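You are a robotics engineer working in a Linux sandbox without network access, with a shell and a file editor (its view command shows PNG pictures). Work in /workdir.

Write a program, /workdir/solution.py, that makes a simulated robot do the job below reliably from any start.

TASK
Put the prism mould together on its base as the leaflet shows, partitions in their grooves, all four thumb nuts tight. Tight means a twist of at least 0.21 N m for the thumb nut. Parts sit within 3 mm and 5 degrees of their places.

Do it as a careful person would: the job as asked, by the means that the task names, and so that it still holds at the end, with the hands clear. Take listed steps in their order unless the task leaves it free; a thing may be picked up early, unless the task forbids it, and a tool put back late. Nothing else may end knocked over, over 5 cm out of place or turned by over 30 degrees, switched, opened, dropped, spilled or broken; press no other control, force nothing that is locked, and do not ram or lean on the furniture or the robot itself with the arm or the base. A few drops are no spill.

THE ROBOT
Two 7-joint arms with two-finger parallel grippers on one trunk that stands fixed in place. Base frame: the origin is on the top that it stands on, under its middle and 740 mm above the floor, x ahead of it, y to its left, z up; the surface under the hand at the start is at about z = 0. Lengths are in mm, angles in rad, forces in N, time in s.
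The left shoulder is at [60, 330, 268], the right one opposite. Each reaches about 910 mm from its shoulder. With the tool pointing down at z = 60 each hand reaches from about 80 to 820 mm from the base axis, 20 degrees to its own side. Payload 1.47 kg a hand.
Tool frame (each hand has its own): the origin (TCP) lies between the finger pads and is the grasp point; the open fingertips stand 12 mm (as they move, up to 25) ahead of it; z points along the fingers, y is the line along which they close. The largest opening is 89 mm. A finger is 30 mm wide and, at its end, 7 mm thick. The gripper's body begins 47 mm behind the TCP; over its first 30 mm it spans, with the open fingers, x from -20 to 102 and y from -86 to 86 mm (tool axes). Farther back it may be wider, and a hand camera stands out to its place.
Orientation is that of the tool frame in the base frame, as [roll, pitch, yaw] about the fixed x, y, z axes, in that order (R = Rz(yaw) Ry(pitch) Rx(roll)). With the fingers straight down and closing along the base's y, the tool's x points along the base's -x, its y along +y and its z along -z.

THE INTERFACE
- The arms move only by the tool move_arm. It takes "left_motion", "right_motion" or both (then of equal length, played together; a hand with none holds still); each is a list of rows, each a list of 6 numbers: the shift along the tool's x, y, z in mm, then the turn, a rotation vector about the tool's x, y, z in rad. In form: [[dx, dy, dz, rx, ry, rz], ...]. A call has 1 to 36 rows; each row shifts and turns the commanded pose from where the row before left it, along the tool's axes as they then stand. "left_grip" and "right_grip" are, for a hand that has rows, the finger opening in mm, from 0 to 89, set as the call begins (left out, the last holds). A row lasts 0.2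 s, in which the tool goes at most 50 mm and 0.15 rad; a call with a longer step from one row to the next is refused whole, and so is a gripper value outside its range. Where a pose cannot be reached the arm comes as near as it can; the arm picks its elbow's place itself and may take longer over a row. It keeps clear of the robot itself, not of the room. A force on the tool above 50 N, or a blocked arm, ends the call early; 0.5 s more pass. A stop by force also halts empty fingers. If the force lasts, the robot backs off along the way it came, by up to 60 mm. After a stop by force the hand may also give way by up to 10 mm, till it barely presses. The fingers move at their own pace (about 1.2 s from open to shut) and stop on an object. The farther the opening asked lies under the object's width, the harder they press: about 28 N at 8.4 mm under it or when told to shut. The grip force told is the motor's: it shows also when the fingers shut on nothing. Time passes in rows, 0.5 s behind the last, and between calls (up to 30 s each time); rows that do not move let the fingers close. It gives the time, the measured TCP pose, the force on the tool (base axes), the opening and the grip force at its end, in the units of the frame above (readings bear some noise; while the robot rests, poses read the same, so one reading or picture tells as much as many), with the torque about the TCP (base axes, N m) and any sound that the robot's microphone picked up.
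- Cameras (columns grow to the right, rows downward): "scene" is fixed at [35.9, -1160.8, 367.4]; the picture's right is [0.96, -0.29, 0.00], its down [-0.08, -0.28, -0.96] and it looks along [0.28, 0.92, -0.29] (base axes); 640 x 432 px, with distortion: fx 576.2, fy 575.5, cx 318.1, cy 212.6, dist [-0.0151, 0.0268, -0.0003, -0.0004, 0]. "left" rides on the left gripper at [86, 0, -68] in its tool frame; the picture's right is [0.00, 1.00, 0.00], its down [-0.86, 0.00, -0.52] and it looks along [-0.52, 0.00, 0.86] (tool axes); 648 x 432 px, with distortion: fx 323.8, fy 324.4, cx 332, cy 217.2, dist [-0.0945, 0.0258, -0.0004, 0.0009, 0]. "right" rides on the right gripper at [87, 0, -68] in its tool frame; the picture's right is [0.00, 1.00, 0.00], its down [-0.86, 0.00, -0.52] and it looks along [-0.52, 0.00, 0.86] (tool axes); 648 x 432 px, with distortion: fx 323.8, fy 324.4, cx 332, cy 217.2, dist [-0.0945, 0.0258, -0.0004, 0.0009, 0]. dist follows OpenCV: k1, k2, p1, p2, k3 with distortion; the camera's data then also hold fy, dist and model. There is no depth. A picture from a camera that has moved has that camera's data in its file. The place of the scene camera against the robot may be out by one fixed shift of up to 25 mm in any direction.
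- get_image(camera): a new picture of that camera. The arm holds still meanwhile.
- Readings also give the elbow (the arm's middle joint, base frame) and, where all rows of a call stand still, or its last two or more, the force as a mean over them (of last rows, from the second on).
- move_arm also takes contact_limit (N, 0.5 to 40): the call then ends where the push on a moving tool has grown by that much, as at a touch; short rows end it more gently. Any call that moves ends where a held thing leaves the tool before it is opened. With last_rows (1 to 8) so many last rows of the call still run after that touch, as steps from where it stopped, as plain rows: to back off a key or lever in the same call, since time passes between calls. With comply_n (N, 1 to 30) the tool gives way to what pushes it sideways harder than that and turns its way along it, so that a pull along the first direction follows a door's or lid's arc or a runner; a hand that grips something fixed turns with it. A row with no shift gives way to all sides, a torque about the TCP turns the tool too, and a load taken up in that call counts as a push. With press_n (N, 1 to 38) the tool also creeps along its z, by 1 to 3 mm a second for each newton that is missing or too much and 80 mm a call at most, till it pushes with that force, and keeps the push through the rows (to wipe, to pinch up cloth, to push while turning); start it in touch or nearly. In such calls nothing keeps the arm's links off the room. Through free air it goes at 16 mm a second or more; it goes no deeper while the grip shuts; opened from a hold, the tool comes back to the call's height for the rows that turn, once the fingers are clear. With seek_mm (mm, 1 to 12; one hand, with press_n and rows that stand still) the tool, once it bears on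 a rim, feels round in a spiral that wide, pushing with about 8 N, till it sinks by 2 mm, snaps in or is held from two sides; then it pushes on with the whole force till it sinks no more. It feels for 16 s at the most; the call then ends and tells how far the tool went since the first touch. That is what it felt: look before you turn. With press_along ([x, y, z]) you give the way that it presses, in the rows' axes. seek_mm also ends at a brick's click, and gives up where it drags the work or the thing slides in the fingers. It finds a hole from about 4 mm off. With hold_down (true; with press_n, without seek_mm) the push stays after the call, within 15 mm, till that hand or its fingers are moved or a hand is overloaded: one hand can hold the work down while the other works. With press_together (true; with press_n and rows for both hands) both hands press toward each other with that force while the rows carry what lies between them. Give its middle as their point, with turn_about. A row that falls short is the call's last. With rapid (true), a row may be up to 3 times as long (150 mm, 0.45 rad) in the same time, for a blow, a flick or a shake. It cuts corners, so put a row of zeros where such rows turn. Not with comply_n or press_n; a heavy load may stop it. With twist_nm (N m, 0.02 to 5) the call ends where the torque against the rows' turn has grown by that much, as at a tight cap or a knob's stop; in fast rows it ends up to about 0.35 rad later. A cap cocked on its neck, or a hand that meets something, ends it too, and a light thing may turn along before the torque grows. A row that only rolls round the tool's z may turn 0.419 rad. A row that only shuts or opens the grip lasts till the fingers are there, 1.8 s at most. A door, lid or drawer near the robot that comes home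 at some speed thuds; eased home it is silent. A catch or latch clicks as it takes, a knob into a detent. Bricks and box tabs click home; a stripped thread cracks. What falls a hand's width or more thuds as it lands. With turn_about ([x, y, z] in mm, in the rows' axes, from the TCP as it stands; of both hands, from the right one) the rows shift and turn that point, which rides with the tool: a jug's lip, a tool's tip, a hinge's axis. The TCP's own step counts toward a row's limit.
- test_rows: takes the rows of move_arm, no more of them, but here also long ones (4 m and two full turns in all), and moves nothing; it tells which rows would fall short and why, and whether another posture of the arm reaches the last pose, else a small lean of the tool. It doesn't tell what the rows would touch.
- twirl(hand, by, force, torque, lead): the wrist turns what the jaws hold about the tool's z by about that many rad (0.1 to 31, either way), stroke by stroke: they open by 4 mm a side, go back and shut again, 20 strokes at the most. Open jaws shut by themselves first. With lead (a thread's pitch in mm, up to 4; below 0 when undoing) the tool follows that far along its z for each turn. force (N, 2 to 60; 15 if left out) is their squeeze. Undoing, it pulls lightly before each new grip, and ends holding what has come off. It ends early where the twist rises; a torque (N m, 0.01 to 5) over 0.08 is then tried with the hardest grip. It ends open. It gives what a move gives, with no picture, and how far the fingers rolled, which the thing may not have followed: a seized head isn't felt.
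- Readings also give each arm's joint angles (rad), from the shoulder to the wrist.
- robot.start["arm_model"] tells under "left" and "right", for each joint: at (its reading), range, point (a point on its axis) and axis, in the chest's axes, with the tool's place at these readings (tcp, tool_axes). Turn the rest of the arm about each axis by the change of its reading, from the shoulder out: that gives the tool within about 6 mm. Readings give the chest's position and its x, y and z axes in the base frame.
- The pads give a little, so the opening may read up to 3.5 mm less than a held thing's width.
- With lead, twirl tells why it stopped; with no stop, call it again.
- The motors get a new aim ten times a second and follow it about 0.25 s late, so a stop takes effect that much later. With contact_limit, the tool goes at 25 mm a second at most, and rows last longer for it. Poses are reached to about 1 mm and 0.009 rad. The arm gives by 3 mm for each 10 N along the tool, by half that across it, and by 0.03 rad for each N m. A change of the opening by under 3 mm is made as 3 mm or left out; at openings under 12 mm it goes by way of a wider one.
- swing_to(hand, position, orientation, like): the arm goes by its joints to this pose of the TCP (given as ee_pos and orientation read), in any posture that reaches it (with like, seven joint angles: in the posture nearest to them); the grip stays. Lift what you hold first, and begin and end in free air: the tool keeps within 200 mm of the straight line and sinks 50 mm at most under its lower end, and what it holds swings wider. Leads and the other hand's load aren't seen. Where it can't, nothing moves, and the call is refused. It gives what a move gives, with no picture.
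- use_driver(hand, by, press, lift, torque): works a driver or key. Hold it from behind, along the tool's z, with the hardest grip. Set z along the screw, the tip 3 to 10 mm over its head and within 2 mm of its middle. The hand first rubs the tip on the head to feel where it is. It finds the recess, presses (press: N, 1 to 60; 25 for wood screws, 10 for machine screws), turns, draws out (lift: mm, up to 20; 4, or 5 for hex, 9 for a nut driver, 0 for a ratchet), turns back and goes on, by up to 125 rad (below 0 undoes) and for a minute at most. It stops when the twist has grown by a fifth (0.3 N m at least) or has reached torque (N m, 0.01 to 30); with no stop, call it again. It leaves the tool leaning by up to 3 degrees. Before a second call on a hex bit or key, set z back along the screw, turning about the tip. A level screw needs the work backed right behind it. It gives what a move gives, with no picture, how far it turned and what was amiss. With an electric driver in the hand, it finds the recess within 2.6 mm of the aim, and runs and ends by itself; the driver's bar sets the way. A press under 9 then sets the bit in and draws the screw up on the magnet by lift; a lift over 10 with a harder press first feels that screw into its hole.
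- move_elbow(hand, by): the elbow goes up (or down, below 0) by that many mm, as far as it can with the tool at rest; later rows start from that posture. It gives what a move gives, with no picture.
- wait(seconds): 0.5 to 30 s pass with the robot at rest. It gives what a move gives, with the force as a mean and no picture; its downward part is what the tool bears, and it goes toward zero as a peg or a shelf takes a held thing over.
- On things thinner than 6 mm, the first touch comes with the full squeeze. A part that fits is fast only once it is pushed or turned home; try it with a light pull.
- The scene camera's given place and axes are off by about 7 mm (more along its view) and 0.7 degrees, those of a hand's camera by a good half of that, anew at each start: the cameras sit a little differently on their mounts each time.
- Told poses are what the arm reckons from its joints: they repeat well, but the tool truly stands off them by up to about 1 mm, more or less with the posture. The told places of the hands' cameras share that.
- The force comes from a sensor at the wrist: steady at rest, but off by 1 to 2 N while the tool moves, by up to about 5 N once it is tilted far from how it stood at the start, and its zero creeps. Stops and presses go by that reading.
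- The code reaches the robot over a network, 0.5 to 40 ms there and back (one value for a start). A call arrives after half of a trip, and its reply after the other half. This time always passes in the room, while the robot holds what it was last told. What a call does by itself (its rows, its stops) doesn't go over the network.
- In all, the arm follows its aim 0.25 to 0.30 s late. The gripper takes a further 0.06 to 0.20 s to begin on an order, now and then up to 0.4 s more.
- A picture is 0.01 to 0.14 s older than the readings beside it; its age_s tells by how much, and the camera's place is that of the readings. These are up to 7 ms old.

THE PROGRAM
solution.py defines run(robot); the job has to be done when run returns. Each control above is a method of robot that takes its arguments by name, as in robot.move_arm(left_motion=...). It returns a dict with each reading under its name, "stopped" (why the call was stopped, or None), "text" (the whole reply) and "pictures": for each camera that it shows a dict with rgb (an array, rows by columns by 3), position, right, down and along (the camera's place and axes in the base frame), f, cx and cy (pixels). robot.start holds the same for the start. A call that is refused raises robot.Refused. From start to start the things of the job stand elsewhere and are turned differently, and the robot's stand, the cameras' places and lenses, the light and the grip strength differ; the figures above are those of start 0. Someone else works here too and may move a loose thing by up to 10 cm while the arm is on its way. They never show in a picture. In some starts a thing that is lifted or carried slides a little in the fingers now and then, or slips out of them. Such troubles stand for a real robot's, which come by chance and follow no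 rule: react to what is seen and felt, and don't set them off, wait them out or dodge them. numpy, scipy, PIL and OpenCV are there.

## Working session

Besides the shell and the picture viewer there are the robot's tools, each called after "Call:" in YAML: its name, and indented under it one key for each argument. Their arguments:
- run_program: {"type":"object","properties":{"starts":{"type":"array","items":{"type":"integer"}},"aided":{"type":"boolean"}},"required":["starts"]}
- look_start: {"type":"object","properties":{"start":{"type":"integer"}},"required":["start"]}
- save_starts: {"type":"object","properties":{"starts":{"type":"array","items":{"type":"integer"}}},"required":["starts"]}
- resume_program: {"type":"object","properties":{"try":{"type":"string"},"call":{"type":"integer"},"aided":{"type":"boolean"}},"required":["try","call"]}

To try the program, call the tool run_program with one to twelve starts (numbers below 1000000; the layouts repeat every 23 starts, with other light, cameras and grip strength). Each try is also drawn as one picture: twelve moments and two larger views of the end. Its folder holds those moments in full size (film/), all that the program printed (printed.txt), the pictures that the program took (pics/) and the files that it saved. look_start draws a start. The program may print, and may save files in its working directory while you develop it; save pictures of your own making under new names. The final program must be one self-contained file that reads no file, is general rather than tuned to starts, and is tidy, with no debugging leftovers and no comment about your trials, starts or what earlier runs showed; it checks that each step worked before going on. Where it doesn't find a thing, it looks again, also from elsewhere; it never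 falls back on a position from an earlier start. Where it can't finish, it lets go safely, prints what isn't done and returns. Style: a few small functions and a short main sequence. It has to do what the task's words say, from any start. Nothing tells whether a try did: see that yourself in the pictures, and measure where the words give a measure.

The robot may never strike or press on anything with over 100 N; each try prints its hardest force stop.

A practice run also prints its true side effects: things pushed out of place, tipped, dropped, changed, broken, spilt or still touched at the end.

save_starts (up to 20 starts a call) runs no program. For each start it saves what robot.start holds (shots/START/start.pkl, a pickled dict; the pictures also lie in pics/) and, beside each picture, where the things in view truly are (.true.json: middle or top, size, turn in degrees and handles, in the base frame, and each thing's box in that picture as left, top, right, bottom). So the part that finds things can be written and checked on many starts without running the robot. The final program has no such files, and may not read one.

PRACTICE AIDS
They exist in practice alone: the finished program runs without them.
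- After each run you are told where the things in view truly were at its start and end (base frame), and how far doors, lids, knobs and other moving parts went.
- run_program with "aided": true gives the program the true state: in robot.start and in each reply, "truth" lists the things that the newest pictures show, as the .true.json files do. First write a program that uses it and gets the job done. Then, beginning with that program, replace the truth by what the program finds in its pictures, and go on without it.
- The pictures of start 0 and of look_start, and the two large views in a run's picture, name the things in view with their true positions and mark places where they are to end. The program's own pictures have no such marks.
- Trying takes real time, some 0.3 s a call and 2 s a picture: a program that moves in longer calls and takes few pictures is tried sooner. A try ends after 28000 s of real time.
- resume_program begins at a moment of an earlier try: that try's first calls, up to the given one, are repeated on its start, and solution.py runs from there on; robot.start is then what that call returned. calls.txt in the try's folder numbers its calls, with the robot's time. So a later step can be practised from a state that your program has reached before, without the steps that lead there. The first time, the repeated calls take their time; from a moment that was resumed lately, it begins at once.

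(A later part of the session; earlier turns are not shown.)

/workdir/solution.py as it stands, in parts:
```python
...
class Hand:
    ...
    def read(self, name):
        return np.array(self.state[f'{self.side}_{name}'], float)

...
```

```bash
cd /workdir && cat src/e_hand.py
```

```text
# ---------------------------------------------------------------- moving a hand

class Trouble(Exception):
    """A step didn't work."""


class Refusal(Trouble):
    """The robot won't make a move."""


class OutOfReach(Trouble):
    """There is no way to take a part where it rests."""


STILL = [0.0] * 6
TRAVEL_HEIGHT, FREE_HEIGHT = 210, 300


def back(T, distance):
    """A tool pose drawn back along the fingers."""
    return T @ pose(-distance * Z)


def shortest_way(postures, first, blocked):
    """The numbers of the postures that lead from the first to number 1 without a blocked leg; None if none do."""
    apart = postures[:, None] - postures
    length = np.abs(apart).max(2) + 0.3 * norm(apart, axis=2) + 0.5
    for leg in blocked:
        length[leg] = length[leg[::-1]] = 0
    after, way = shortest_path(length, indices=1, return_predecessors=True)[1], [first]
    while after[way[-1]] >= 0:
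        way.append(after[way[-1]])
    return way if way[-1] == 1 else None


class Hand:
    """One arm with its gripper and camera. `world` lists the things known, `state` holds the newest readings."""

    def __init__(self, robot, side, state, world):
        self.robot, self.side, self.state, self.world = robot, side, state, world
        self.arm, self.lens = Arm(robot.start, side), Lens()
        self.held, self.hold, self.way_to_rest = None, None, []
        self.entry, self.shunned = None, []

    def read(self, name):
        return np.array(self.state[f'{self.side}_{name}'], float)

    @property
    def tool(self):
        return pose(self.read('ee_pos'), Rotation.from_euler('xyz', self.read('orientation')).as_rotvec())

    @property
    def opening(self):
        return float(self.read('gripper_width'))

    def call(self, control, **arguments):
        """Uses a control of the robot, keeps its readings and watches the held part."""
        try:
            reply = getattr(self.robot, control)(**arguments)
        except self.robot.Refused as refusal:
            raise Refusal(f'{control} was refused ({refusal})') from None
        self.state.update(reply)
        if self.held:
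            self.held.pose = self.tool @ self.hold
            if 'left the tool' in (reply['stopped'] or '') or self.opening < 5:
                lost, self.held = self.held, None
                lost.doubted = True
                raise Trouble(f'the {lost.shape.name} slipped out of the fingers')
        return reply

    def play(self, rows, grip=None, **options):
        """Plays rows of motion; tells why they ended early, if they did."""
        if grip is not None:
            options[f'{self.side}_grip'] = float(grip)
        for first in range(0, len(rows), 36):
            options[f'{self.side}_motion'] = np.array(rows[first:first + 36], float).tolist()
            reply = self.call('move_arm', **options)
            if reply['stopped'] or 'short by' in reply['text']:
                return reply['stopped'] or 'out of reach'
        return None

    def rows(self, goals, step, turn=0.13):
        rows, here = [], self.tool
        for goal in goals:
            count = int(max(norm((goal - here)[:3, 3]) / step, norm(turn_of(inv(here) @ goal)) / turn)) + 1
            for there in between(here, goal, count):
                rows.append(np.r_[(inv(here) @ there)[:3, 3], turn_of(inv(here) @ there)])
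                here = there
        return rows

    def move(self, *goals, grip=None):
        """Goes straight through the goals, in free air; gently with a part in the fingers."""
        for way in (goals, goals[-1:]):
            rows = (self.rows(way, 16, 0.1) if self.held else self.rows(way, 35)) + [STILL]
            if stopped := self.play(rows, grip):
                raise Trouble(f'the {self.side} hand was stopped on its way ({stopped})')
            if norm((self.tool - goals[-1])[:3, 3]) < 4:
                return
        raise Trouble(f"the {self.side} hand didn't get there")

    def rise(self, height=TRAVEL_HEIGHT):
        """Opens the fingers and goes up to a height, or as far as the arm can."""
        self.play(self.rows([self.above(self.tool, height)], 35) + [STILL], 89)

    def settle(self, goal):
        """Goes to a pose exactly. The arm ignores very small changes, so each correction is made by a detour."""
        for _ in range(5):
            self.move(moved(goal, 3 * Z) @ pose(turn=0.04 * Z), goal)
            off = inv(goal) @ self.tool
            if norm(off[:2, 3]) < 0.55 and abs(turn_of(off)[2]) < 0.0035:
                return

    def feel(self, goal, limit):
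        """Goes slowly toward the goal; tells whether a touch ended the way."""
        return bool(self.play(self.rows([goal], 5), contact_limit=limit))

    def lower(self, height, limit):
        """Feels straight down to a height."""
        return self.feel(moved(self.tool, (height - self.tool[2, 3]) * Z), limit)

    def wiggle(self, radius):
        """Goes once round a small level circle and back to its middle."""
        angles = np.linspace(0, 2.5 * np.pi, 16)
        ring = [moved(self.tool, radius * np.array([np.cos(a), np.sin(a), 0])) for a in angles]
        self.play(self.rows(ring + [self.tool], 5) + [STILL])

    def roll(self, angle, count, twist):
        """Rolls about the fingers' axis in so many rows; tells whether a rise of the twist ended that."""
        return bool(self.play([[0, 0, 0, 0, 0, angle / count]] * count, twist_nm=twist))

    def twist(self):
        return -self.read('moment') @ self.tool[:3, 2]

    def bears(self):
        """The weight that the wrist carries."""
        return -self.read('wrist_force')[2]

    def grip(self, opening):
        self.play([STILL], np.clip(opening, 0, 89))

    def reach_round(self, thing, T):
        """Brings the open fingers to a pose round a thing."""
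        self.move(back(T, 32))
        if self.feel(T, 6) and norm((self.tool - T)[:3, 3]) > 3:
            raise Trouble(f'the fingers met something on the way to the {thing.shape.name}')

    def clasp(self, thing, grasp, tolerance=3):
        self.reach_round(thing, thing.pose @ grasp.pose)
        self.grip(0)
        note('gripped', self.opening, self.read('grip_force'), self.read('wrist_force'), self.tool, thing.pose @ grasp.pose)
        if abs(self.opening - grasp.width + 1) > tolerance:
            raise Trouble(f'the fingers missed the {thing.shape.name}')
        self.held, self.hold = thing, inv(grasp.pose)
        self.hold[(0, 2), 3] += (inv(self.tool) @ thing.pose @ grasp.pose)[(0, 2), 3]

    def let_go(self, margin):
        self.held = None
        self.grip(self.opening + margin)

    def back_off(self):
        """Draws the open fingers back and up; where the arm can't go straight, also away from its column or to it."""
        T = back(self.tool, 45)
        out = (T[:3, 3] - self.arm.foot) * (1, 1, 0)
        for further in (0, 25, -25, 60, -60):
            way = [moved(T, further * out / norm(out) + rise * Z) for rise in (0, 30)]
            if self.can_follow(way):
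                self.move(*way)
                return

    def set_down(self):
        """Takes the held part to where it can rest on the table, and leaves it there."""
        way = self.way_to_rest
        off = [norm((T - self.tool)[:3, 3]) + 100 * norm(turn_of(inv(T) @ self.tool)) - k for k, T in enumerate(way)]
        self.move(*way[np.argmin(off) + 1:-1], moved(way[-1], 20 * Z))
        self.lower(way[-1][2, 3] - 6, 6)
        self.let_go(14)
        self.back_off()

    def look(self):
        picture = self.robot.get_image(camera=self.side)['pictures'][self.side]
        return View(picture, self.lens, Thing(fingers(self.opening), self.tool))

    def room(self, poses, opening, load=None, without=()):
        """The least gap that the gripper, and a load (shape, pose in the hand), leave to the table and things."""
        cloud, least = np.vstack([apply(t.pose, t.shape.cloud) for t in self.world if t not in without]), 60.0
        bodies = [(gripper(round(opening)), np.eye(4))] + ([load] if load else [])
        for T, (shape, hold) in itertools.product(poses, bodies):
            near = apply(inv(T @ hold), cloud)
            near = near[shape.bounds.distance(near) < least]
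            least = min(least, shape.distance(near).min(initial=60), 6 * shape.lowest(T @ hold) + 9)
        return least

    def clearance(self, q, opening, load=None):
        corners = list(itertools.product(*np.c_[load[0].bounds.lo, load[0].bounds.hi])) if load else []
        tall = [apply(t.pose, t.shape.cloud) for t in self.world if t.shape is LEAFLET]
        return self.arm.clearance(q, opening, apply(load[1], np.array(corners)) if load else [],
                                  np.vstack(tall) if tall else [])

    def plan(self, routes, opening, load=None, tries=800):
        """Postures from which the arm can follow routes (equally long lists of poses): (cost, route, posture)."""
        if not routes:
            return []
        q, which = self.arm.postures([route[-1] for route in routes], tries)
        dense = np.array([[route[-1]] + [T for a, b in zip(route[::-1], route[-2::-1]) for T in between(a, b, 3)]
                          for route in routes])
        least = np.tile((40, 0.45, 0.4), (len(q), 1))
        for goals in dense.transpose(1, 0, 2, 3):
            if len(q):
                q, reached = self.arm.solve(q, goals[which], 4)
                margins = np.c_[self.clearance(q, opening, load), self.arm.slack(q), self.arm.agility(q)]
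                good = reached & (margins > (2, 0.07, 0)).all(1)
                q, which, least = q[good], which[good], np.minimum(least, margins)[good]
        if not len(q):
            return []
        tight = ((25, 0.25, 0.4) / (least + (5, 0, 0))).sum(1)
        way = np.abs(q - self.read('joint angles')) @ (0.3, 0.2, 0.2, 0.1, 0.4, 0.3, 0.1)
        low_elbow = np.maximum(0, 500 - self.arm.forward(q)[1][:, 3, 2]) / 80
        shunned = sum(4 * (np.abs(q - old).max(1) < 0.35) for old in self.shunned)
        return cheapest(zip(tight + way + low_elbow + shunned, which, q))

    def clear_swing(self, a, b, lane, floor):
        """Whether the joints can go evenly from one posture to another, with the hand high up or near a lane."""
        q = steps(a, b + 1e-9, 0.09)
        T = self.arm.forward(q)[0]
        place, body = T[:, :3, 3], np.vstack([apply(P, gripper(round(self.opening)).cloud[::5]) for P in T])
        return (place[:, 2].min() > max(floor, min(place[0, 2], place[-1, 2]) - 42)
                and segment_distance(place, place[0], place[-1]).max() < 170
                and segment_distance(body[body[:, 2] < FREE_HEIGHT, :2], *lane).max(initial=0) < 180
                and T[:, 2, 2].max() < 0
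                and (gaps := self.clearance(q, self.opening)).min() > min(0, gaps[0] - 3)
                and self.room(T[1:-1], self.opening) > 25)

    def swing(self, goal, floor=0):
        """Takes the empty hand to a posture: directly, or by way of postures higher up. Tells whether it got there."""
        nodes, clear, blocked = np.array([self.read('joint angles'), goal]), set(), set()
        here, refusals, lane = 0, 0, self.arm.forward(nodes + [[0], [1e-6]])[0][:, :2, 3]
        for _ in range(1000):
            way = shortest_way(nodes, here, blocked)
            if not way:
                if len(nodes) > 120:
                    break
                nodes = np.vstack([nodes, self.waypoints(nodes[[here, 1]])])
                continue
            for leg in zip(way, way[1:]):
                if leg not in clear and not self.clear_swing(*nodes[list(leg)], lane, floor):
                    blocked.add(leg)
                    break
                clear.add(leg)
            else:
                if self.swing_directly(nodes[way[1]]):
                    here = way[1]
                else:
                    blocked.add((here, way[1]))
                    refusals += 1
                if here == 1 or refusals > 2:
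                    break
        return here == 1

    def waypoints(self, ends):
        """Free postures high above the way between two postures."""
        q = ends[0] + RANDOM.uniform(-0.15, 1.15, (300, 1)) * (ends[1] - ends[0]) + RANDOM.normal(0, 0.3, (300, 7))
        goals = self.arm.forward(q)[0]
        goals[:, 2, 3] = np.maximum(goals[:, 2, 3], RANDOM.uniform(260, 420, len(q)))
        for T in goals:
            T[:3, :3] = pose(turn=RANDOM.uniform(0, 1) * np.cross(T[:3, 2], -Z))[:3, :3] @ T[:3, :3]
        q, reached = self.arm.solve(q, goals, 8)
        return q[reached & (self.arm.slack(q) > 0.1) & (self.clearance(q, self.opening) > 25)][:50]

    def swing_directly(self, q):
        T = self.arm.forward(q[None])[0][0]
        try:
            reply = self.call('swing_to', hand=self.side, position=T[:3, 3].tolist(), like=q.tolist(),
                              orientation=Rotation.from_matrix(T[:3, :3]).as_euler('xyz').tolist())
        except Refusal:
            return False
        if reply['stopped']:
            raise Trouble(f"the {self.side} arm was stopped on its way ({reply['stopped']})")
        return True

    def enter(self, routes, options, floor=0):
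        """Swings to the start of the best route that the robot agrees it can follow; gives its number."""
        tried = []
        for _, k, q in options:
            if len(tried) < 6 and all(np.abs(q - old).max() > 0.35 for old in tried):
                tried.append(q)
                self.entry = q
                if self.swing(q, floor) and (len(routes[k]) == 1 or self.can_follow(routes[k][1:])):
                    return k
        raise Trouble(f'the {self.side} arm finds no way there')

    def can_follow(self, goals):
        """Asks the robot whether the arm gets through the goals; if not, the posture it set out from is shunned."""
        rows = np.array(self.rows(goals, 150, 0.6)[:36]).tolist()
        text = self.robot.test_rows(**{f'{self.side}_motion': rows})['text']
        if 'fall short' in text:
            note('test', text[:300])
            self.shunned.append(self.entry)
        return 'fall short' not in text

    def above(self, T, height=TRAVEL_HEIGHT):
        """A pose raised to a height at least, and kept at a handy distance from the arm's own column."""
        out = (T[:3, 3] - self.arm.foot) * (1, 1, 0)
        return moved(T, max(0, height - T[2, 3]) * Z + out * (np.clip(norm(out), 235, 660) / norm(out) - 1))

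    def bearing(self, T):
        """The direction and the distance of a pose from the arm's column, and the heading of the fingers."""
        x, y, _ = T[:3, 3] - self.arm.foot
        return np.array([np.arctan2(y, x), np.hypot(x, y), np.arctan2(T[1, 1], T[0, 1])])

    def arc(self, A, B, roll, lag, cut):
        """Six poses from A round the column to B while the wrist rolls.

        The first `lag` steps only go in or out, and the middle of the way lies nearer to the column by `cut`.
        """
        (direction, distance, _), (swing, further, _) = self.bearing(A), self.bearing(B) - self.bearing(A)
        swing = wrapped(swing)
        tilt, poses = turn_of(inv(A) @ pose(turn=-(swing + roll) * Z) @ B), []
        for k in range(6):
            s, out = max(0, (k - lag) / (5 - lag)), min(1, k / (lag or 5))
            T = pose(turn=s * (swing + roll) * Z) @ A @ pose(turn=s * tilt)
            place = (distance + out * further - cut * np.sin(s * np.pi)) * X + (A[2, 3] + s * (B - A)[2, 3]) * Z
            T[:3, 3] = apply(pose(self.arm.foot, (direction + s * swing) * Z), place)
            poses.append(T)
        return poses

    def look_at(self, spot, distance, headings=None, leans=(0.35, 0.0, -0.3), floor=0):
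        """Takes a picture of a spot from the handiest side; None where it is out of reach."""
        ray, routes, price = np.array([-0.39, 0, 0.92]), [], []
        headings = np.arange(0, 6.2, np.pi / 4) if headings is None else headings
        for lean, heading in itertools.product(leans, headings):
            T = downward(heading, lean)
            T = moved(T, spot - T[:3, :3] @ (CAMERA + distance * ray))
            if self.room([T], 89) > 30:
                routes.append([T])
                price.append(5 * abs(lean - leans[0]))
        try:
            self.enter(routes, cheapest((c + price[k], k, q) for c, k, q in self.plan(routes, 89)), floor)
        except Trouble:
            return None
        self.play([STILL])
        return self.look()

    def park(self):
        """Lifts the hand and takes it aside, away from the other arm."""
        aside = self.arm.foot + (190, np.sign(self.arm.foot[1]) * 260, 400)
        if norm(self.tool[:3, 3] - aside) > 20:
            self.rise(340)
            routes = [[downward(heading, 0, aside)] for heading in np.arange(0, 6.2, np.pi / 4)]
            self.enter(routes, self.plan(routes, 89), floor=FREE_HEIGHT - 10)
```

```bash
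cd /workdir && cat build.py dev/hooks.py dev/run_a.py
```

```text
import sys,glob,re
src=''.join(open(f).read() for f in sorted(glob.glob('/workdir/src/*.py')))
if not sys.argv[1:]:
    src=''.join(l for l in src.splitlines(True) if not re.match(r'\s*note\(',l) and not l.rstrip().endswith('# dev'))
for extra in sys.argv[1:]: src+='\n\n'+open(extra).read()
open('/workdir/solution.py','w').write(src)
import pickle as _pk, time as _tm, zlib as _zl
np.set_printoptions(suppress=True, linewidth=200, precision=2)
VIEWS=[]
def log(*a):
    with open('log.txt','a') as f: print(*a,file=f)
_look=Hand.look
def look2(self):
    v=_look(self); v.no=len(VIEWS)
    VIEWS.append(dict(pic=v.data,side=self.side,tool=self.tool,opening=self.opening,error=self.lens.error.copy(),table=self.lens.table,clock=self.state['clock'],
        world=[(t.shape.name,t.pose.copy()) for t in self.world if t.shape.name!='gripper'],held=self.held and self.world.index(self.held)))
    return v
Hand.look=look2
_sd=Hand.swing_directly
def sd2(self,q,*a):
    c=self.state['clock']; q0=self.read('joint angles'); ok=_sd(self,q,*a)
    log('   swing',self.side,'ok' if ok else 'REFUSED',q,self.tool[:3,3].round(),'dev %.2f'%np.abs(self.read('joint angles')-q).max(),'dq %.2f t %.1f'%(np.abs(q-q0).max(),self.state['clock']-c)); return ok
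Hand.swing_directly=sd2
def dump(**extra):
    _pk.dump(dict(views=VIEWS,**extra),open('views.pkl','wb'))
def note(*a):
    out=[]; a=list(a)
    while a:
        x=a.pop(0)
        if getattr(x,'shape',None)==(4,4) and a and getattr(a[0],'shape',None)==(4,4):
            y=a.pop(0); d=inv(x)@y; out.append('D%s r%s'%(np.round(d[:3,3],2),np.round(turn_of(d)*1000,1)))
        elif isinstance(x,(float,np.floating)): out.append('%.2f'%x)
        else: out.append(str(x))
    log('[v%d c%d]'%(len(VIEWS)-1,CALLS[0]),*out)
CALLS=[0]; VERBOSE=False
def counted(robot):
    class R:
        def __getattr__(s,n):
            f=getattr(robot,n)
            if n in ('start','Refused'): return f
            def g(*a,**k):
                r=f(*a,**k); CALLS[0]+=1
                if n=='move_arm' and (VERBOSE or 'short' in r['text']):
                    sd='left' if 'left_motion' in k else 'right'
                    log('  c%d'%CALLS[0],len(k[sd+'_motion']),'rows',r['stopped'],'|',' '.join(l for l in r['text'].split('\n') if not l.startswith(('left','right','chest','clock')) or 'short' in l)[:500],np.array(r[sd+'_ee_pos']),np.array(r[sd+'_joint angles']))
                return r
            return g
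    return R()
def snapshot(job,name):
    _pk.dump(dict(call=CALLS[0],world=[(t.shape.name,t.pose) for t in job.world],mould=[job.world.index(t) for t in job.mould],
       yard=job.yard,side=job.hand.side,lens=[(h.lens.error,h.lens.table) for h in job.hands],held=job.hand.held and job.world.index(job.hand.held),hold=job.hand.hold,
       start={k:v for k,v in job.hand.robot.start.items() if k!='pictures'}),open('snap_%s.pkl'%name,'wb'))
    log('#### snapshot',name,'call',CALLS[0],'clock',job.hand.state['clock'])
def restore(robot,path):
    S=_pk.load(open(path,'rb')); SH={s.name:s for s in globals().values() if isinstance(s,Shape)}
    for k,v in S['start'].items(): robot.start.setdefault(k,v)
    now=dict(robot.start); 
    for k in ('arm_model','chest axes','chest position'): robot.start[k]=S['start'][k]
    job=Job(robot); job.world[:]=[Thing(SH[n],T) for n,T in S['world']]; job.mould=[job.world[k] for k in S['mould']]; job.base=job.mould[0]
    for h,(e,t) in zip(job.hands,S['lens']): h.lens.error,h.lens.table=e,t
    job.yard=S['yard'] if 'yard' in S else cv2.convexHull(np.float32([p[:2] for p in S['homes']])); job.hand=[h for h in job.hands if h.side==S['side']][0]
    if S['held']: job.hand.held,job.hand.hold=job.world[S['held']],S['hold']
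    CALLS[0]=S['call']; job.hand.play([STILL])
    return job
SHARE=[0]; _fit=fit
def fit(*a,**k):
    SHARE[0]=_fit(*a,**k); return SHARE[0]
TIGHTEN=True
LAST=15
def go(job,first):
    t=_tm.time()
    try:
        if first is None: job.get_bearings()
        for k,(shape,seat) in list(enumerate(SEATS))[first or 0:LAST]:
            snapshot(job,str(k))
            job.mount(shape,seat)
            if shape is NUT and TIGHTEN: job.tighten(job.mould[-1])
        print('DONE')
    except Trouble as e: print('GAVE UP',e)
    finally:
        dump(); job.stand_back(); print('real %.0f s'%(_tm.time()-t))
def run(robot): go(Job(counted(robot)),None)
```

```bash
cd /workdir && python3 build.py dev/hooks.py dev/run_a.py && python3 -c "import ast;ast.parse(open('solution.py').read());import solution" && df -h /workdir | tail -1 && du -sh runs && cp -r src old/src_041
```

```text
/dev/vda        252G  4.2G   77G   6% /
2.3G	runs
```

Call:
run_program:
  starts: [227,231,472,481,404,497,401,403,423,473,483,487]

```text
start 227: the program ran to its end; ended at 1369 s after 912 calls; force stops 0; side effects: none; picture: runs/046_start227/film.png
truly, at the start (base frame, mm): grooved end plate middle [156.0, -107.0, 20.0], turned -79.0 degrees; grooved end plate middle [241.0, -88.0, 20.0], turned 96.0 degrees; mould partition middle [394.0, 11.0, 20.0], turned -128.0 degrees; mould partition middle [407.0, -82.0, 20.0], turned -100.0 degrees; mould partition middle [379.0, -219.0, 20.0], turned -90.0 degrees; mould partition middle [364.0, -159.0, 20.0], turned -73.0 degrees; filling hopper middle [321.0, -648.0, 13.0], turned -95.0 degrees; spacer sleeve middle [472.0, -614.0, 13.0], turned -80.0 degrees; spacer sleeve middle [530.0, -641.0, 13.0], turned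 -100.0 degrees; spacer sleeve middle [492.0, -721.0, 13.0], turned -65.0 degrees; spacer sleeve middle [476.0, -657.0, 13.0], turned -82.0 degrees; thumb nut middle [86.0, -451.0, 8.0], turned -84.0 degrees; thumb nut middle [138.0, -540.0, 8.0], turned -111.0 degrees; thumb nut middle [71.0, -636.0, 8.0], turned -56.0 degrees; thumb nut middle [177.0, -629.0, 8.0], turned -66.0 degrees; tie bolt middle [360.0, 293.0, 98.0], turned -90.0 degrees
truly, at the end (base frame, mm): grooved end plate middle [224.0, -369.0, 35.0], turned -90.0 degrees; grooved end plate middle [396.0, -369.0, 35.0], turned 90.0 degrees; mould partition middle [310.0, -294.0, 35.0], turned -90.0 degrees; mould partition middle [310.0, -344.0, 35.0], turned -90.0 degrees; mould partition middle [309.0, -394.0, 35.0], turned 90.0 degrees; mould partition middle [309.0, -445.0, 35.0], turned -90.0 degrees; filling hopper middle [310.0, -370.0, 68.0], turned -90.0 degrees; spacer sleeve middle [225.0, -466.0, 74.0], turned -81.0 degrees; thumb nut middle [224.0, -274.0, 95.0], turned -26.0 degrees; thumb nut middle [224.0, -466.0, 95.0], turned -39.0 degrees; tie bolt middle [360.0, 293.0, 98.0], turned -90.0 degrees; tie bolt middle [420.0, 293.0, 98.0], turned -90.0 degrees
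DONE
real 3422 s

start 231: the program ran to its end; ended at 1801 s after 1173 calls; force stops 0; side effects: none; picture: runs/046_start231/film.png
truly, at the start (base frame, mm): grooved end plate middle [117.0, -117.0, 20.0], turned -96.0 degrees; grooved end plate middle [206.0, -109.0, 20.0], turned 65.0 degrees; mould partition middle [360.0, -14.0, 20.0], turned -94.0 degrees; mould partition middle [372.0, -85.0, 20.0], turned -100.0 degrees; mould partition middle [381.0, -141.0, 20.0], turned -89.0 degrees; mould partition middle [376.0, -184.0, 20.0], turned -92.0 degrees; filling hopper middle [324.0, -665.0, 13.0], turned -95.0 degrees; spacer sleeve middle [481.0, -607.0, 13.0], turned -87.0 degrees; spacer sleeve middle [506.0, -682.0, 13.0], turned -95.0 degrees; spacer sleeve middle [481.0, -749.0, 13.0], turned -90.0 degrees; spacer sleeve middle [539.0, -596.0, 13.0], turned -65.0 degrees; thumb nut middle [137.0, -503.0, 8.0], turned -127.0 degrees; thumb nut middle [79.0, -515.0, 8.0], turned -121.0 degrees; thumb nut middle [175.0, -665.0, 8.0], turned -111.0 degrees; thumb nut middle [70.0, -625.0, 8.0], turned -118.0 degrees; tie bolt middle [480.0, 293.0, 98.0], turned -90.0 degrees
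truly, at the end (base frame, mm): grooved end plate middle [411.0, -372.0, 35.0], turned 92.0 degrees; grooved end plate middle [238.0, -378.0, 35.0], turned -88.0 degrees; mould partition middle [322.0, -300.0, 35.0], turned -88.0 degrees; mould partition middle [323.0, -350.0, 35.0], turned -88.0 degrees; mould partition middle [325.0, -400.0, 35.0], turned -88.0 degrees; mould partition middle [328.0, -450.0, 35.0], turned -88.0 degrees; filling hopper middle [325.0, -375.0, 68.0], turned -88.0 degrees; spacer sleeve middle [235.0, -283.0, 74.0], turned -54.0 degrees; spacer sleeve middle [243.0, -475.0, 74.0], turned -66.0 degrees; spacer sleeve middle [407.0, -275.0, 74.0], turned 35.0 degrees; spacer sleeve middle [414.0, -467.0, 74.0], turned -37.0 degrees; thumb nut middle [235.0, -283.0, 95.0], turned -42.0 degrees; thumb nut middle [407.0, -276.0, 95.0], turned -39.0 degrees; thumb nut middle [242.0, -475.0, 95.0], turned -78.0 degrees; thumb nut middle [414.0, -468.0, 95.0], turned -56.0 degrees; tie bolt middle [360.0, 293.0, 98.0], turned -90.0 degrees
Setback: the right hand was stopped on its way (out of reach).
Setback: the mould is not where it was.
Setback: the end plate slipped out of the fingers.
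Setback: the sleeve slipped out of the fingers.
DONE
real 3780 s

start 472: the program ran to its end; ended at 1743 s after 1177 calls; force stops 0; side effects: none; picture: runs/046_start472/film.png
truly, at the start (base frame, mm): grooved end plate middle [190.0, -74.0, 20.0], turned 86.0 degrees; mould partition middle [470.0, -16.0, 20.0], turned -71.0 degrees; mould partition middle [413.0, -90.0, 20.0], turned -82.0 degrees; mould partition middle [357.0, -136.0, 20.0], turned -87.0 degrees; mould partition middle [334.0, -192.0, 20.0], turned -83.0 degrees; filling hopper middle [322.0, -642.0, 13.0], turned -91.0 degrees; spacer sleeve middle [479.0, -613.0, 13.0], turned -81.0 degrees; spacer sleeve middle [558.0, -620.0, 13.0], turned -107.0 degrees; spacer sleeve middle [503.0, -686.0, 13.0], turned -81.0 degrees; spacer sleeve middle [457.0, -655.0, 13.0], turned -103.0 degrees; thumb nut middle [167.0, -556.0, 8.0], turned -76.0 degrees; thumb nut middle [76.0, -567.0, 8.0], turned -113.0 degrees; thumb nut middle [178.0, -653.0, 8.0], turned -102.0 degrees; thumb nut middle [107.0, -690.0, 8.0], turned -64.0 degrees; tie bolt middle [420.0, 293.0, 98.0], turned -90.0 degrees; tie bolt middle [360.0, 293.0, 98.0], turned -90.0 degrees
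truly, at the end (base frame, mm): grooved end plate middle [396.0, -371.0, 35.0], turned 90.0 degrees; grooved end plate middle [223.0, -370.0, 35.0], turned -90.0 degrees; mould partition middle [309.0, -296.0, 35.0], turned -90.0 degrees; mould partition middle [310.0, -345.0, 35.0], turned -90.0 degrees; mould partition middle [309.0, -395.0, 35.0], turned -90.0 degrees; mould partition middle [310.0, -445.0, 35.0], turned -90.0 degrees; filling hopper middle [311.0, -371.0, 68.0], turned -90.0 degrees; spacer sleeve middle [224.0, -467.0, 74.0], turned -82.0 degrees; spacer sleeve middle [396.0, -275.0, 74.0], turned -129.0 degrees; spacer sleeve middle [397.0, -466.0, 74.0], turned -50.0 degrees; spacer sleeve middle [224.0, -275.0, 74.0], turned -43.0 degrees; thumb nut middle [224.0, -274.0, 95.0], turned 9.0 degrees; thumb nut middle [396.0, -274.0, 95.0], turned -28.0 degrees; thumb nut middle [224.0, -466.0, 95.0], turned -79.0 degrees; thumb nut middle [396.0, -466.0, 95.0], turned -6.0 degrees; tie bolt middle [360.0, 293.0, 98.0], turned -90.0 degrees
Setback: the sleeve doesn't go into its place.
DONE
real 3830 s

start 481: the program ran to its end; ended at 1362 s after 911 calls; force stops 0; side effects: none; picture: runs/046_start481/film.png
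truly, at the start (base frame, mm): grooved end plate middle [149.0, -88.0, 20.0], turned -105.0 degrees; mould partition middle [483.0, -27.0, 20.0], turned -97.0 degrees; mould partition middle [433.0, -100.0, 20.0], turned -89.0 degrees; mould partition middle [355.0, -144.0, 20.0], turned -87.0 degrees; mould partition middle [377.0, -202.0, 20.0], turned -78.0 degrees; filling hopper middle [322.0, -648.0, 13.0], turned -92.0 degrees; spacer sleeve middle [473.0, -612.0, 13.0], turned -85.0 degrees; spacer sleeve middle [463.0, -667.0, 13.0], turned -84.0 degrees; spacer sleeve middle [507.0, -732.0, 13.0], turned -77.0 degrees; spacer sleeve middle [522.0, -600.0, 13.0], turned -92.0 degrees; thumb nut middle [178.0, -554.0, 8.0], turned -95.0 degrees; thumb nut middle [108.0, -567.0, 8.0], turned -88.0 degrees; thumb nut middle [104.0, -637.0, 8.0], turned -76.0 degrees; thumb nut middle [157.0, -714.0, 8.0], turned -70.0 degrees; tie bolt middle [480.0, 293.0, 98.0], turned -90.0 degrees; tie bolt middle [420.0, 293.0, 98.0], turned -90.0 degrees
truly, at the end (base frame, mm): grooved end plate middle [396.0, -371.0, 35.0], turned 90.0 degrees; grooved end plate middle [224.0, -371.0, 35.0], turned -90.0 degrees; mould partition middle [310.0, -296.0, 35.0], turned -90.0 degrees; mould partition middle [310.0, -346.0, 35.0], turned -90.0 degrees; mould partition middle [309.0, -446.0, 35.0], turned -90.0 degrees; mould partition middle [309.0, -395.0, 35.0], turned -90.0 degrees; filling hopper middle [310.0, -371.0, 68.0], turned -90.0 degrees; spacer sleeve middle [223.0, -274.0, 74.0], turned -43.0 degrees; spacer sleeve middle [224.0, -467.0, 74.0], turned -85.0 degrees; spacer sleeve middle [395.0, -466.0, 74.0], turned -46.0 degrees; spacer sleeve middle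 [396.0, -274.0, 74.0], turned -95.0 degrees; thumb nut middle [224.0, -274.0, 95.0], turned -36.0 degrees; thumb nut middle [224.0, -466.0, 95.0], turned -32.0 degrees; thumb nut middle [396.0, -466.0, 95.0], turned -18.0 degrees; thumb nut middle [396.0, -274.0, 95.0], turned 12.0 degrees; tie bolt middle [360.0, 293.0, 98.0], turned -90.0 degrees
DONE
real 3418 s

start 404: the program ran to its end; ended at 4384 s after 2733 calls; force stops 0; side effects: none; picture: runs/046_start404/film.png
truly, at the start (base frame, mm): grooved end plate middle [725.0, 323.0, 20.0], turned 160.0 degrees; grooved end plate middle [774.0, 214.0, 20.0], turned -17.0 degrees; mould partition middle [868.0, -5.0, 20.0], turned 162.0 degrees; mould partition middle [810.0, 49.0, 20.0], turned -178.0 degrees; mould partition middle [681.0, 49.0, 20.0], turned -179.0 degrees; mould partition middle [713.0, 19.0, 20.0], turned -178.0 degrees; filling hopper middle [255.0, 61.0, 13.0], turned 179.0 degrees; spacer sleeve middle [291.0, -69.0, 13.0], turned -178.0 degrees; spacer sleeve middle [254.0, -130.0, 13.0], turned 175.0 degrees; spacer sleeve middle [249.0, -172.0, 13.0], turned -149.0 degrees; spacer sleeve middle [248.0, -77.0, 13.0], turned 180.0 degrees; thumb nut middle [486.0, 242.0, 8.0], turned -174.0 degrees; thumb nut middle [400.0, 323.0, 8.0], turned 163.0 degrees; thumb nut middle [308.0, 196.0, 8.0], turned -154.0 degrees; thumb nut middle [188.0, 285.0, 8.0], turned 150.0 degrees; leaflet middle [553.0, -170.0, 133.0], turned -177.0 degrees
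truly, at the end (base frame, mm): grooved end plate middle [530.0, 176.0, 35.0], turned 180.0 degrees; grooved end plate middle [530.0, 3.0, 35.0], turned 0.0 degrees; mould partition middle [605.0, 89.0, 35.0], turned 180.0 degrees; mould partition middle [555.0, 89.0, 35.0], turned 180.0 degrees; mould partition middle [455.0, 90.0, 35.0], turned 180.0 degrees; mould partition middle [505.0, 89.0, 35.0], turned 180.0 degrees; filling hopper middle [530.0, 90.0, 68.0], turned -180.0 degrees; spacer sleeve middle [626.0, 176.0, 74.0], turned -147.0 degrees; spacer sleeve middle [434.0, 4.0, 74.0], turned 165.0 degrees; spacer sleeve middle [626.0, 4.0, 74.0], turned -90.0 degrees; spacer sleeve middle [434.0, 175.0, 74.0], turned -120.0 degrees; thumb nut middle [626.0, 176.0, 95.0], turned 157.0 degrees; thumb nut middle [434.0, 176.0, 95.0], turned -159.0 degrees; thumb nut middle [434.0, 4.0, 95.0], turned 81.0 degrees; long basalt piece middle [244.0, -600.0, 26.0], turned 0.0 degrees; long laterite piece middle [239.0, -532.0, 26.0], turned 0.0 degrees
Setback: the sleeve slipped out of the fingers.
Setback: the thumb nut slipped out of the fingers.
Setback: the thumb nut is not where it was.
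Setback: the thumb nut slipped out of the fingers.
Setback: no thumb nut is seen.
Setback: no thumb nut is seen.
Setback: no thumb nut is seen.
Setback: no thumb nut is seen.
Setback: no thumb nut is seen.
Setback: no thumb nut is seen.
Setback: no thumb nut is seen.
Setback: no thumb nut is seen.
Setback: no thumb nut is seen.
Setback: no thumb nut is seen.
Setback: no thumb nut is seen.
Setback: no thumb nut is seen.
Setback: no thumb nut is seen.
Setback: no thumb nut is seen.
Setback: no thumb nut is seen.
Setback: no thumb nut is seen.
Setback: no thumb nut is seen.
Setback: no thumb nut is seen.
Setback: no thumb nut is seen.
Setback: no thumb nut is seen.
GAVE UP could not put the thumb nut in its place
real 6495 s

start 497: the program ran to its end; ended at 1335 s after 886 calls; force stops 0; side effects: none; picture: runs/046_start497/film.png
truly, at the start (base frame, mm): grooved end plate middle [165.0, -13.0, 20.0], turned -69.0 degrees; grooved end plate middle [249.0, 6.0, 20.0], turned 93.0 degrees; mould partition middle [407.0, 103.0, 20.0], turned -73.0 degrees; mould partition middle [378.0, 36.0, 20.0], turned -84.0 degrees; mould partition middle [384.0, -10.0, 20.0], turned -85.0 degrees; mould partition middle [368.0, -88.0, 20.0], turned -90.0 degrees; filling hopper middle [320.0, -531.0, 13.0], turned -92.0 degrees; spacer sleeve middle [461.0, -499.0, 13.0], turned -70.0 degrees; spacer sleeve middle [467.0, -567.0, 13.0], turned -97.0 degrees; spacer sleeve middle [511.0, -592.0, 13.0], turned -69.0 degrees; spacer sleeve middle [535.0, -498.0, 13.0], turned -110.0 degrees; thumb nut middle [108.0, -415.0, 8.0], turned -58.0 degrees; thumb nut middle [150.0, -498.0, 8.0], turned -80.0 degrees; thumb nut middle [80.0, -519.0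, 8.0], turned -95.0 degrees; thumb nut middle [89.0, -615.0, 8.0], turned -102.0 degrees; leaflet middle [568.0, -253.0, 133.0], turned -91.0 degrees
truly, at the end (base frame, mm): grooved end plate middle [223.0, -270.0, 35.0], turned -90.0 degrees; mould partition middle [309.0, -195.0, 35.0], turned -90.0 degrees; mould partition middle [309.0, -245.0, 35.0], turned -90.0 degrees; mould partition middle [309.0, -295.0, 35.0], turned -90.0 degrees; mould partition middle [310.0, -345.0, 35.0], turned -90.0 degrees; filling hopper middle [310.0, -271.0, 68.0], turned -90.0 degrees; spacer sleeve middle [224.0, -366.0, 74.0], turned -67.0 degrees; thumb nut middle [224.0, -366.0, 95.0], turned -11.0 degrees; tie bolt middle [360.0, 393.0, 98.0], turned -90.0 degrees; tie bolt middle [420.0, 393.0, 98.0], turned -90.0 degrees; tie bolt middle [480.0, 393.0, 98.0], turned -90.0 degrees; porous disc middle [430.0, 458.0, 25.0], turned -90.0 degrees
DONE
real 3211 s

start 401: the program ran to its end; ended at 1372 s after 940 calls; force stops 0; side effects: none; picture: runs/046_start401/film.png
truly, at the start (base frame, mm): grooved end plate middle [90.0, -177.0, 20.0], turned -59.0 degrees; grooved end plate middle [241.0, -65.0, 20.0], turned 81.0 degrees; mould partition middle [387.0, -43.0, 20.0], turned -95.0 degrees; mould partition middle [368.0, -93.0, 20.0], turned -97.0 degrees; mould partition middle [367.0, -142.0, 20.0], turned -93.0 degrees; mould partition middle [361.0, -212.0, 20.0], turned -96.0 degrees; filling hopper middle [330.0, -681.0, 13.0], turned -92.0 degrees; spacer sleeve middle [400.0, -531.0, 13.0], turned -94.0 degrees; spacer sleeve middle [471.0, -653.0, 13.0], turned -76.0 degrees; spacer sleeve middle [515.0, -670.0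, 13.0], turned -99.0 degrees; spacer sleeve middle [553.0, -605.0, 13.0], turned -100.0 degrees; thumb nut middle [142.0, -556.0, 8.0], turned -125.0 degrees; thumb nut middle [194.0, -527.0, 8.0], turned -94.0 degrees; thumb nut middle [67.0, -592.0, 8.0], turned -79.0 degrees; thumb nut middle [80.0, -672.0, 8.0], turned -74.0 degrees; tie bolt middle [420.0, 293.0, 98.0], turned -90.0 degrees
truly, at the end (base frame, mm): grooved end plate middle [397.0, -370.0, 35.0], turned 90.0 degrees; grooved end plate middle [224.0, -370.0, 35.0], turned -90.0 degrees; mould partition middle [310.0, -345.0, 35.0], turned -90.0 degrees; mould partition middle [311.0, -395.0, 35.0], turned -90.0 degrees; mould partition middle [311.0, -445.0, 35.0], turned -90.0 degrees; mould partition middle [310.0, -295.0, 35.0], turned 90.0 degrees; filling hopper middle [310.0, -371.0, 68.0], turned -90.0 degrees; spacer sleeve middle [224.0, -274.0, 74.0], turned -64.0 degrees; spacer sleeve middle [224.0, -467.0, 74.0], turned -9.0 degrees; spacer sleeve middle [397.0, -466.0, 74.0], turned -70.0 degrees; spacer sleeve middle [396.0, -274.0, 74.0], turned 48.0 degrees; thumb nut middle [224.0, -466.0, 95.0], turned -99.0 degrees; thumb nut middle [224.0, -274.0, 95.0], turned -42.0 degrees; thumb nut middle [396.0, -274.0, 95.0], turned 7.0 degrees; thumb nut middle [396.0, -466.0, 95.0], turned -15.0 degrees; tie bolt middle [360.0, 293.0, 98.0], turned -90.0 degrees
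DONE
real 3311 s

start 403: the program ran to its end; ended at 1384 s after 953 calls; force stops 0; side effects: none; picture: runs/046_start403/film.png
truly, at the start (base frame, mm): grooved end plate middle [101.0, -111.0, 20.0], turned -83.0 degrees; grooved end plate middle [190.0, -74.0, 20.0], turned 86.0 degrees; mould partition middle [470.0, -16.0, 20.0], turned -71.0 degrees; mould partition middle [413.0, -90.0, 20.0], turned -82.0 degrees; mould partition middle [357.0, -136.0, 20.0], turned -87.0 degrees; mould partition middle [334.0, -192.0, 20.0], turned -83.0 degrees; filling hopper middle [322.0, -642.0, 13.0], turned -91.0 degrees; spacer sleeve middle [479.0, -613.0, 13.0], turned -81.0 degrees; spacer sleeve middle [558.0, -619.0, 13.0], turned -107.0 degrees; spacer sleeve middle [503.0, -686.0, 13.0], turned -81.0 degrees; spacer sleeve middle [457.0, -654.0, 13.0], turned -103.0 degrees; thumb nut middle [167.0, -556.0, 8.0], turned -76.0 degrees; thumb nut middle [77.0, -567.0, 8.0], turned -113.0 degrees; thumb nut middle [179.0, -653.0, 8.0], turned -102.0 degrees; thumb nut middle [108.0, -690.0, 8.0], turned -64.0 degrees; tie bolt middle [480.0, 293.0, 98.0], turned -90.0 degrees
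truly, at the end (base frame, mm): grooved end plate middle [397.0, -370.0, 35.0], turned 90.0 degrees; grooved end plate middle [224.0, -369.0, 35.0], turned -90.0 degrees; mould partition middle [310.0, -295.0, 35.0], turned -90.0 degrees; mould partition middle [309.0, -345.0, 35.0], turned -90.0 degrees; mould partition middle [310.0, -394.0, 35.0], turned -90.0 degrees; mould partition middle [310.0, -445.0, 35.0], turned -90.0 degrees; filling hopper middle [311.0, -370.0, 68.0], turned -90.0 degrees; spacer sleeve middle [225.0, -465.0, 74.0], turned -83.0 degrees; spacer sleeve middle [396.0, -274.0, 74.0], turned -109.0 degrees; spacer sleeve middle [396.0, -466.0, 74.0], turned -50.0 degrees; spacer sleeve middle [224.0, -274.0, 74.0], turned -41.0 degrees; thumb nut middle [224.0, -274.0, 95.0], turned 7.0 degrees; thumb nut middle [396.0, -274.0, 95.0], turned -28.0 degrees; thumb nut middle [224.0, -466.0, 95.0], turned -77.0 degrees; thumb nut middle [396.0, -466.0, 95.0], turned -9.0 degrees; tie bolt middle [360.0, 293.0, 98.0], turned -90.0 degrees
DONE
real 3328 s

start 423: the program ran to its end; ended at 1336 s after 890 calls; force stops 0; side effects: none; picture: runs/046_start423/film.png
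truly, at the start (base frame, mm): grooved end plate middle [204.0, -17.0, 20.0], turned -88.0 degrees; grooved end plate middle [253.0, -16.0, 20.0], turned 92.0 degrees; mould partition middle [376.0, 39.0, 20.0], turned -107.0 degrees; mould partition middle [388.0, -30.0, 20.0], turned -93.0 degrees; mould partition middle [324.0, -173.0, 20.0], turned -93.0 degrees; mould partition middle [364.0, -101.0, 20.0], turned -82.0 degrees; filling hopper middle [316.0, -569.0, 13.0], turned -89.0 degrees; spacer sleeve middle [440.0, -506.0, 13.0], turned -90.0 degrees; spacer sleeve middle [481.0, -603.0, 13.0], turned -112.0 degrees; spacer sleeve middle [592.0, -568.0, 13.0], turned -98.0 degrees; spacer sleeve middle [462.0, -558.0, 13.0], turned -77.0 degrees; thumb nut middle [131.0, -511.0, 8.0], turned -56.0 degrees; thumb nut middle [134.0, -566.0, 8.0], turned -77.0 degrees; thumb nut middle [84.0, -597.0, 8.0], turned -77.0 degrees; thumb nut middle [166.0, -642.0, 8.0], turned -57.0 degrees; tie bolt middle [480.0, 343.0, 98.0], turned -90.0 degrees
truly, at the end (base frame, mm): grooved end plate middle [223.0, -320.0, 35.0], turned -90.0 degrees; grooved end plate middle [396.0, -320.0, 35.0], turned 90.0 degrees; mould partition middle [310.0, -245.0, 35.0], turned -90.0 degrees; mould partition middle [310.0, -345.0, 35.0], turned -90.0 degrees; mould partition middle [309.0, -295.0, 35.0], turned -90.0 degrees; mould partition middle [309.0, -395.0, 35.0], turned -90.0 degrees; filling hopper middle [309.0, -320.0, 68.0], turned -90.0 degrees; spacer sleeve middle [224.0, -225.0, 74.0], turned -1.0 degrees; spacer sleeve middle [395.0, -416.0, 74.0], turned -112.0 degrees; spacer sleeve middle [395.0, -224.0, 74.0], turned 52.0 degrees; spacer sleeve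 middle [224.0, -417.0, 74.0], turned -63.0 degrees; thumb nut middle [224.0, -224.0, 95.0], turned 29.0 degrees; thumb nut middle [224.0, -416.0, 95.0], turned -21.0 degrees; thumb nut middle [396.0, -224.0, 95.0], turned 6.0 degrees; thumb nut middle [396.0, -416.0, 95.0], turned -2.0 degrees; tie bolt middle [360.0, 343.0, 98.0], turned -90.0 degrees
DONE
real 3342 s

start 473: the program ran to its end; ended at 1667 s after 1051 calls; force stops 0; side effects: none; picture: runs/046_start473/film.png
truly, at the start (base frame, mm): grooved end plate middle [725.0, 323.0, 20.0], turned 160.0 degrees; grooved end plate middle [774.0, 214.0, 20.0], turned -17.0 degrees; mould partition middle [868.0, -5.0, 20.0], turned 162.0 degrees; mould partition middle [810.0, 49.0, 20.0], turned -178.0 degrees; mould partition middle [681.0, 49.0, 20.0], turned -179.0 degrees; mould partition middle [713.0, 19.0, 20.0], turned -178.0 degrees; filling hopper middle [255.0, 61.0, 13.0], turned 179.0 degrees; spacer sleeve middle [291.0, -69.0, 13.0], turned -178.0 degrees; spacer sleeve middle [254.0, -130.0, 13.0], turned 175.0 degrees; spacer sleeve middle [249.0, -172.0, 13.0], turned -149.0 degrees; spacer sleeve middle [248.0, -77.0, 13.0], turned 180.0 degrees; thumb nut middle [486.0, 242.0, 8.0], turned -174.0 degrees; thumb nut middle [400.0, 323.0, 8.0], turned 163.0 degrees; thumb nut middle [308.0, 196.0, 8.0], turned -154.0 degrees; leaflet middle [553.0, -170.0, 133.0], turned -177.0 degrees; mould base middle [530.0, 90.0, 51.0], turned 180.0 degrees
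truly, at the end (base frame, mm): grooved end plate middle [531.0, 176.0, 35.0], turned 180.0 degrees; grooved end plate middle [531.0, 4.0, 35.0], turned 0.0 degrees; mould partition middle [456.0, 90.0, 35.0], turned -180.0 degrees; mould partition middle [506.0, 90.0, 35.0], turned 180.0 degrees; mould partition middle [606.0, 89.0, 35.0], turned 180.0 degrees; mould partition middle [556.0, 90.0, 35.0], turned 180.0 degrees; filling hopper middle [530.0, 90.0, 68.0], turned 180.0 degrees; spacer sleeve middle [435.0, 4.0, 74.0], turned -147.0 degrees; spacer sleeve middle [626.0, 175.0, 74.0], turned 143.0 degrees; spacer sleeve middle [435.0, 176.0, 74.0], turned -56.0 degrees; spacer sleeve middle [626.0, 4.0, 74.0], turned -145.0 degrees; thumb nut middle [434.0, 4.0, 95.0], turned 147.0 degrees; thumb nut middle [626.0, 4.0, 95.0], turned 130.0 degrees; thumb nut middle [626.0, 176.0, 95.0], turned -156.0 degrees; thumb nut middle [434.0, 176.0, 95.0], turned 142.0 degrees; long basalt piece middle [244.0, -600.0, 26.0], turned 0.0 degrees
Setback: the fingers missed the hopper.
DONE
real 3738 s

start 483: the program ran to its end; ended at 1414 s after 948 calls; force stops 0; side effects: none; picture: runs/046_start483/film.png
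truly, at the start (base frame, mm): grooved end plate middle [171.0, -158.0, 20.0], turned -88.0 degrees; mould partition middle [380.0, 30.0, 20.0], turned -94.0 degrees; mould partition middle [425.0, -41.0, 20.0], turned -85.0 degrees; mould partition middle [373.0, -86.0, 20.0], turned -96.0 degrees; mould partition middle [383.0, -137.0, 20.0], turned -95.0 degrees; filling hopper middle [338.0, -582.0, 13.0], turned -88.0 degrees; spacer sleeve middle [469.0, -567.0, 13.0], turned -101.0 degrees; spacer sleeve middle [550.0, -549.0, 13.0], turned -77.0 degrees; spacer sleeve middle [499.0, -618.0, 13.0], turned -89.0 degrees; spacer sleeve middle [511.0, -559.0, 13.0], turned -96.0 degrees; thumb nut middle [85.0, -440.0, 8.0], turned -81.0 degrees; thumb nut middle [178.0, -566.0, 8.0], turned -58.0 degrees; thumb nut middle [182.0, -489.0, 8.0], turned -69.0 degrees; thumb nut middle [85.0, -597.0, 8.0], turned -112.0 degrees; leaflet middle [579.0, -300.0, 133.0], turned -90.0 degrees; mould base middle [310.0, -320.0, 51.0], turned -90.0 degrees
truly, at the end (base frame, mm): grooved end plate middle [224.0, -320.0, 35.0], turned -90.0 degrees; grooved end plate middle [396.0, -320.0, 35.0], turned 90.0 degrees; mould partition middle [310.0, -245.0, 35.0], turned -90.0 degrees; mould partition middle [310.0, -295.0, 35.0], turned -90.0 degrees; mould partition middle [310.0, -345.0, 35.0], turned -90.0 degrees; mould partition middle [309.0, -395.0, 35.0], turned -90.0 degrees; filling hopper middle [310.0, -321.0, 68.0], turned -90.0 degrees; spacer sleeve middle [224.0, -225.0, 74.0], turned -41.0 degrees; spacer sleeve middle [396.0, -224.0, 74.0], turned 75.0 degrees; spacer sleeve middle [225.0, -416.0, 74.0], turned -89.0 degrees; spacer sleeve middle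 [397.0, -417.0, 74.0], turned -37.0 degrees; thumb nut middle [396.0, -224.0, 95.0], turned 6.0 degrees; thumb nut middle [224.0, -416.0, 95.0], turned -37.0 degrees; thumb nut middle [224.0, -224.0, 95.0], turned 5.0 degrees; thumb nut middle [396.0, -416.0, 95.0], turned -55.0 degrees; tie bolt middle [360.0, 343.0, 98.0], turned -90.0 degrees
Setback: the fingers missed the thumb nut.
DONE
real 3389 s

start 487: the program ran to its end; ended at 1703 s after 1183 calls; force stops 0; side effects: none; picture: runs/046_start487/film.png
truly, at the start (base frame, mm): grooved end plate middle [159.0, -135.0, 20.0], turned -80.0 degrees; grooved end plate middle [228.0, -119.0, 20.0], turned 89.0 degrees; mould partition middle [435.0, -3.0, 20.0], turned -62.0 degrees; mould partition middle [447.0, -86.0, 20.0], turned -92.0 degrees; mould partition middle [367.0, -153.0, 20.0], turned -90.0 degrees; mould partition middle [365.0, -201.0, 20.0], turned -78.0 degrees; filling hopper middle [326.0, -628.0, 13.0], turned -98.0 degrees; spacer sleeve middle [480.0, -590.0, 13.0], turned -94.0 degrees; spacer sleeve middle [493.0, -643.0, 13.0], turned -95.0 degrees; spacer sleeve middle [542.0, -706.0, 13.0], turned -124.0 degrees; spacer sleeve middle [532.0, -593.0, 13.0], turned -102.0 degrees; thumb nut middle [178.0, -540.0, 8.0], turned -96.0 degrees; thumb nut middle [65.0, -543.0, 8.0], turned -104.0 degrees; thumb nut middle [147.0, -640.0, 8.0], turned -82.0 degrees; thumb nut middle [77.0, -598.0, 8.0], turned -109.0 degrees; tie bolt middle [420.0, 293.0, 98.0], turned -90.0 degrees
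truly, at the end (base frame, mm): grooved end plate middle [396.0, -370.0, 35.0], turned 90.0 degrees; grooved end plate middle [223.0, -370.0, 35.0], turned -90.0 degrees; mould partition middle [309.0, -345.0, 35.0], turned -90.0 degrees; mould partition middle [309.0, -295.0, 35.0], turned -90.0 degrees; mould partition middle [309.0, -395.0, 35.0], turned -90.0 degrees; mould partition middle [309.0, -445.0, 35.0], turned -90.0 degrees; filling hopper middle [309.0, -370.0, 68.0], turned -90.0 degrees; spacer sleeve middle [224.0, -275.0, 74.0], turned -3.0 degrees; spacer sleeve middle [224.0, -467.0, 74.0], turned -96.0 degrees; spacer sleeve middle [397.0, -274.0, 74.0], turned -63.0 degrees; spacer sleeve middle [396.0, -467.0, 74.0], turned -73.0 degrees; thumb nut middle [224.0, -274.0, 95.0], turned -16.0 degrees; thumb nut middle [396.0, -274.0, 95.0], turned -87.0 degrees; thumb nut middle [224.0, -466.0, 95.0], turned -57.0 degrees; thumb nut middle [396.0, -466.0, 95.0], turned -47.0 degrees; tie bolt middle [360.0, 293.0, 98.0], turned -90.0 degrees
Setback: the end plate slipped out of the fingers.
Setback: the thumb nut slipped out of the fingers.
Setback: the thumb nut is the other way up.
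Setback: the thumb nut slipped out of the fingers.
DONE
real 3618 s
```

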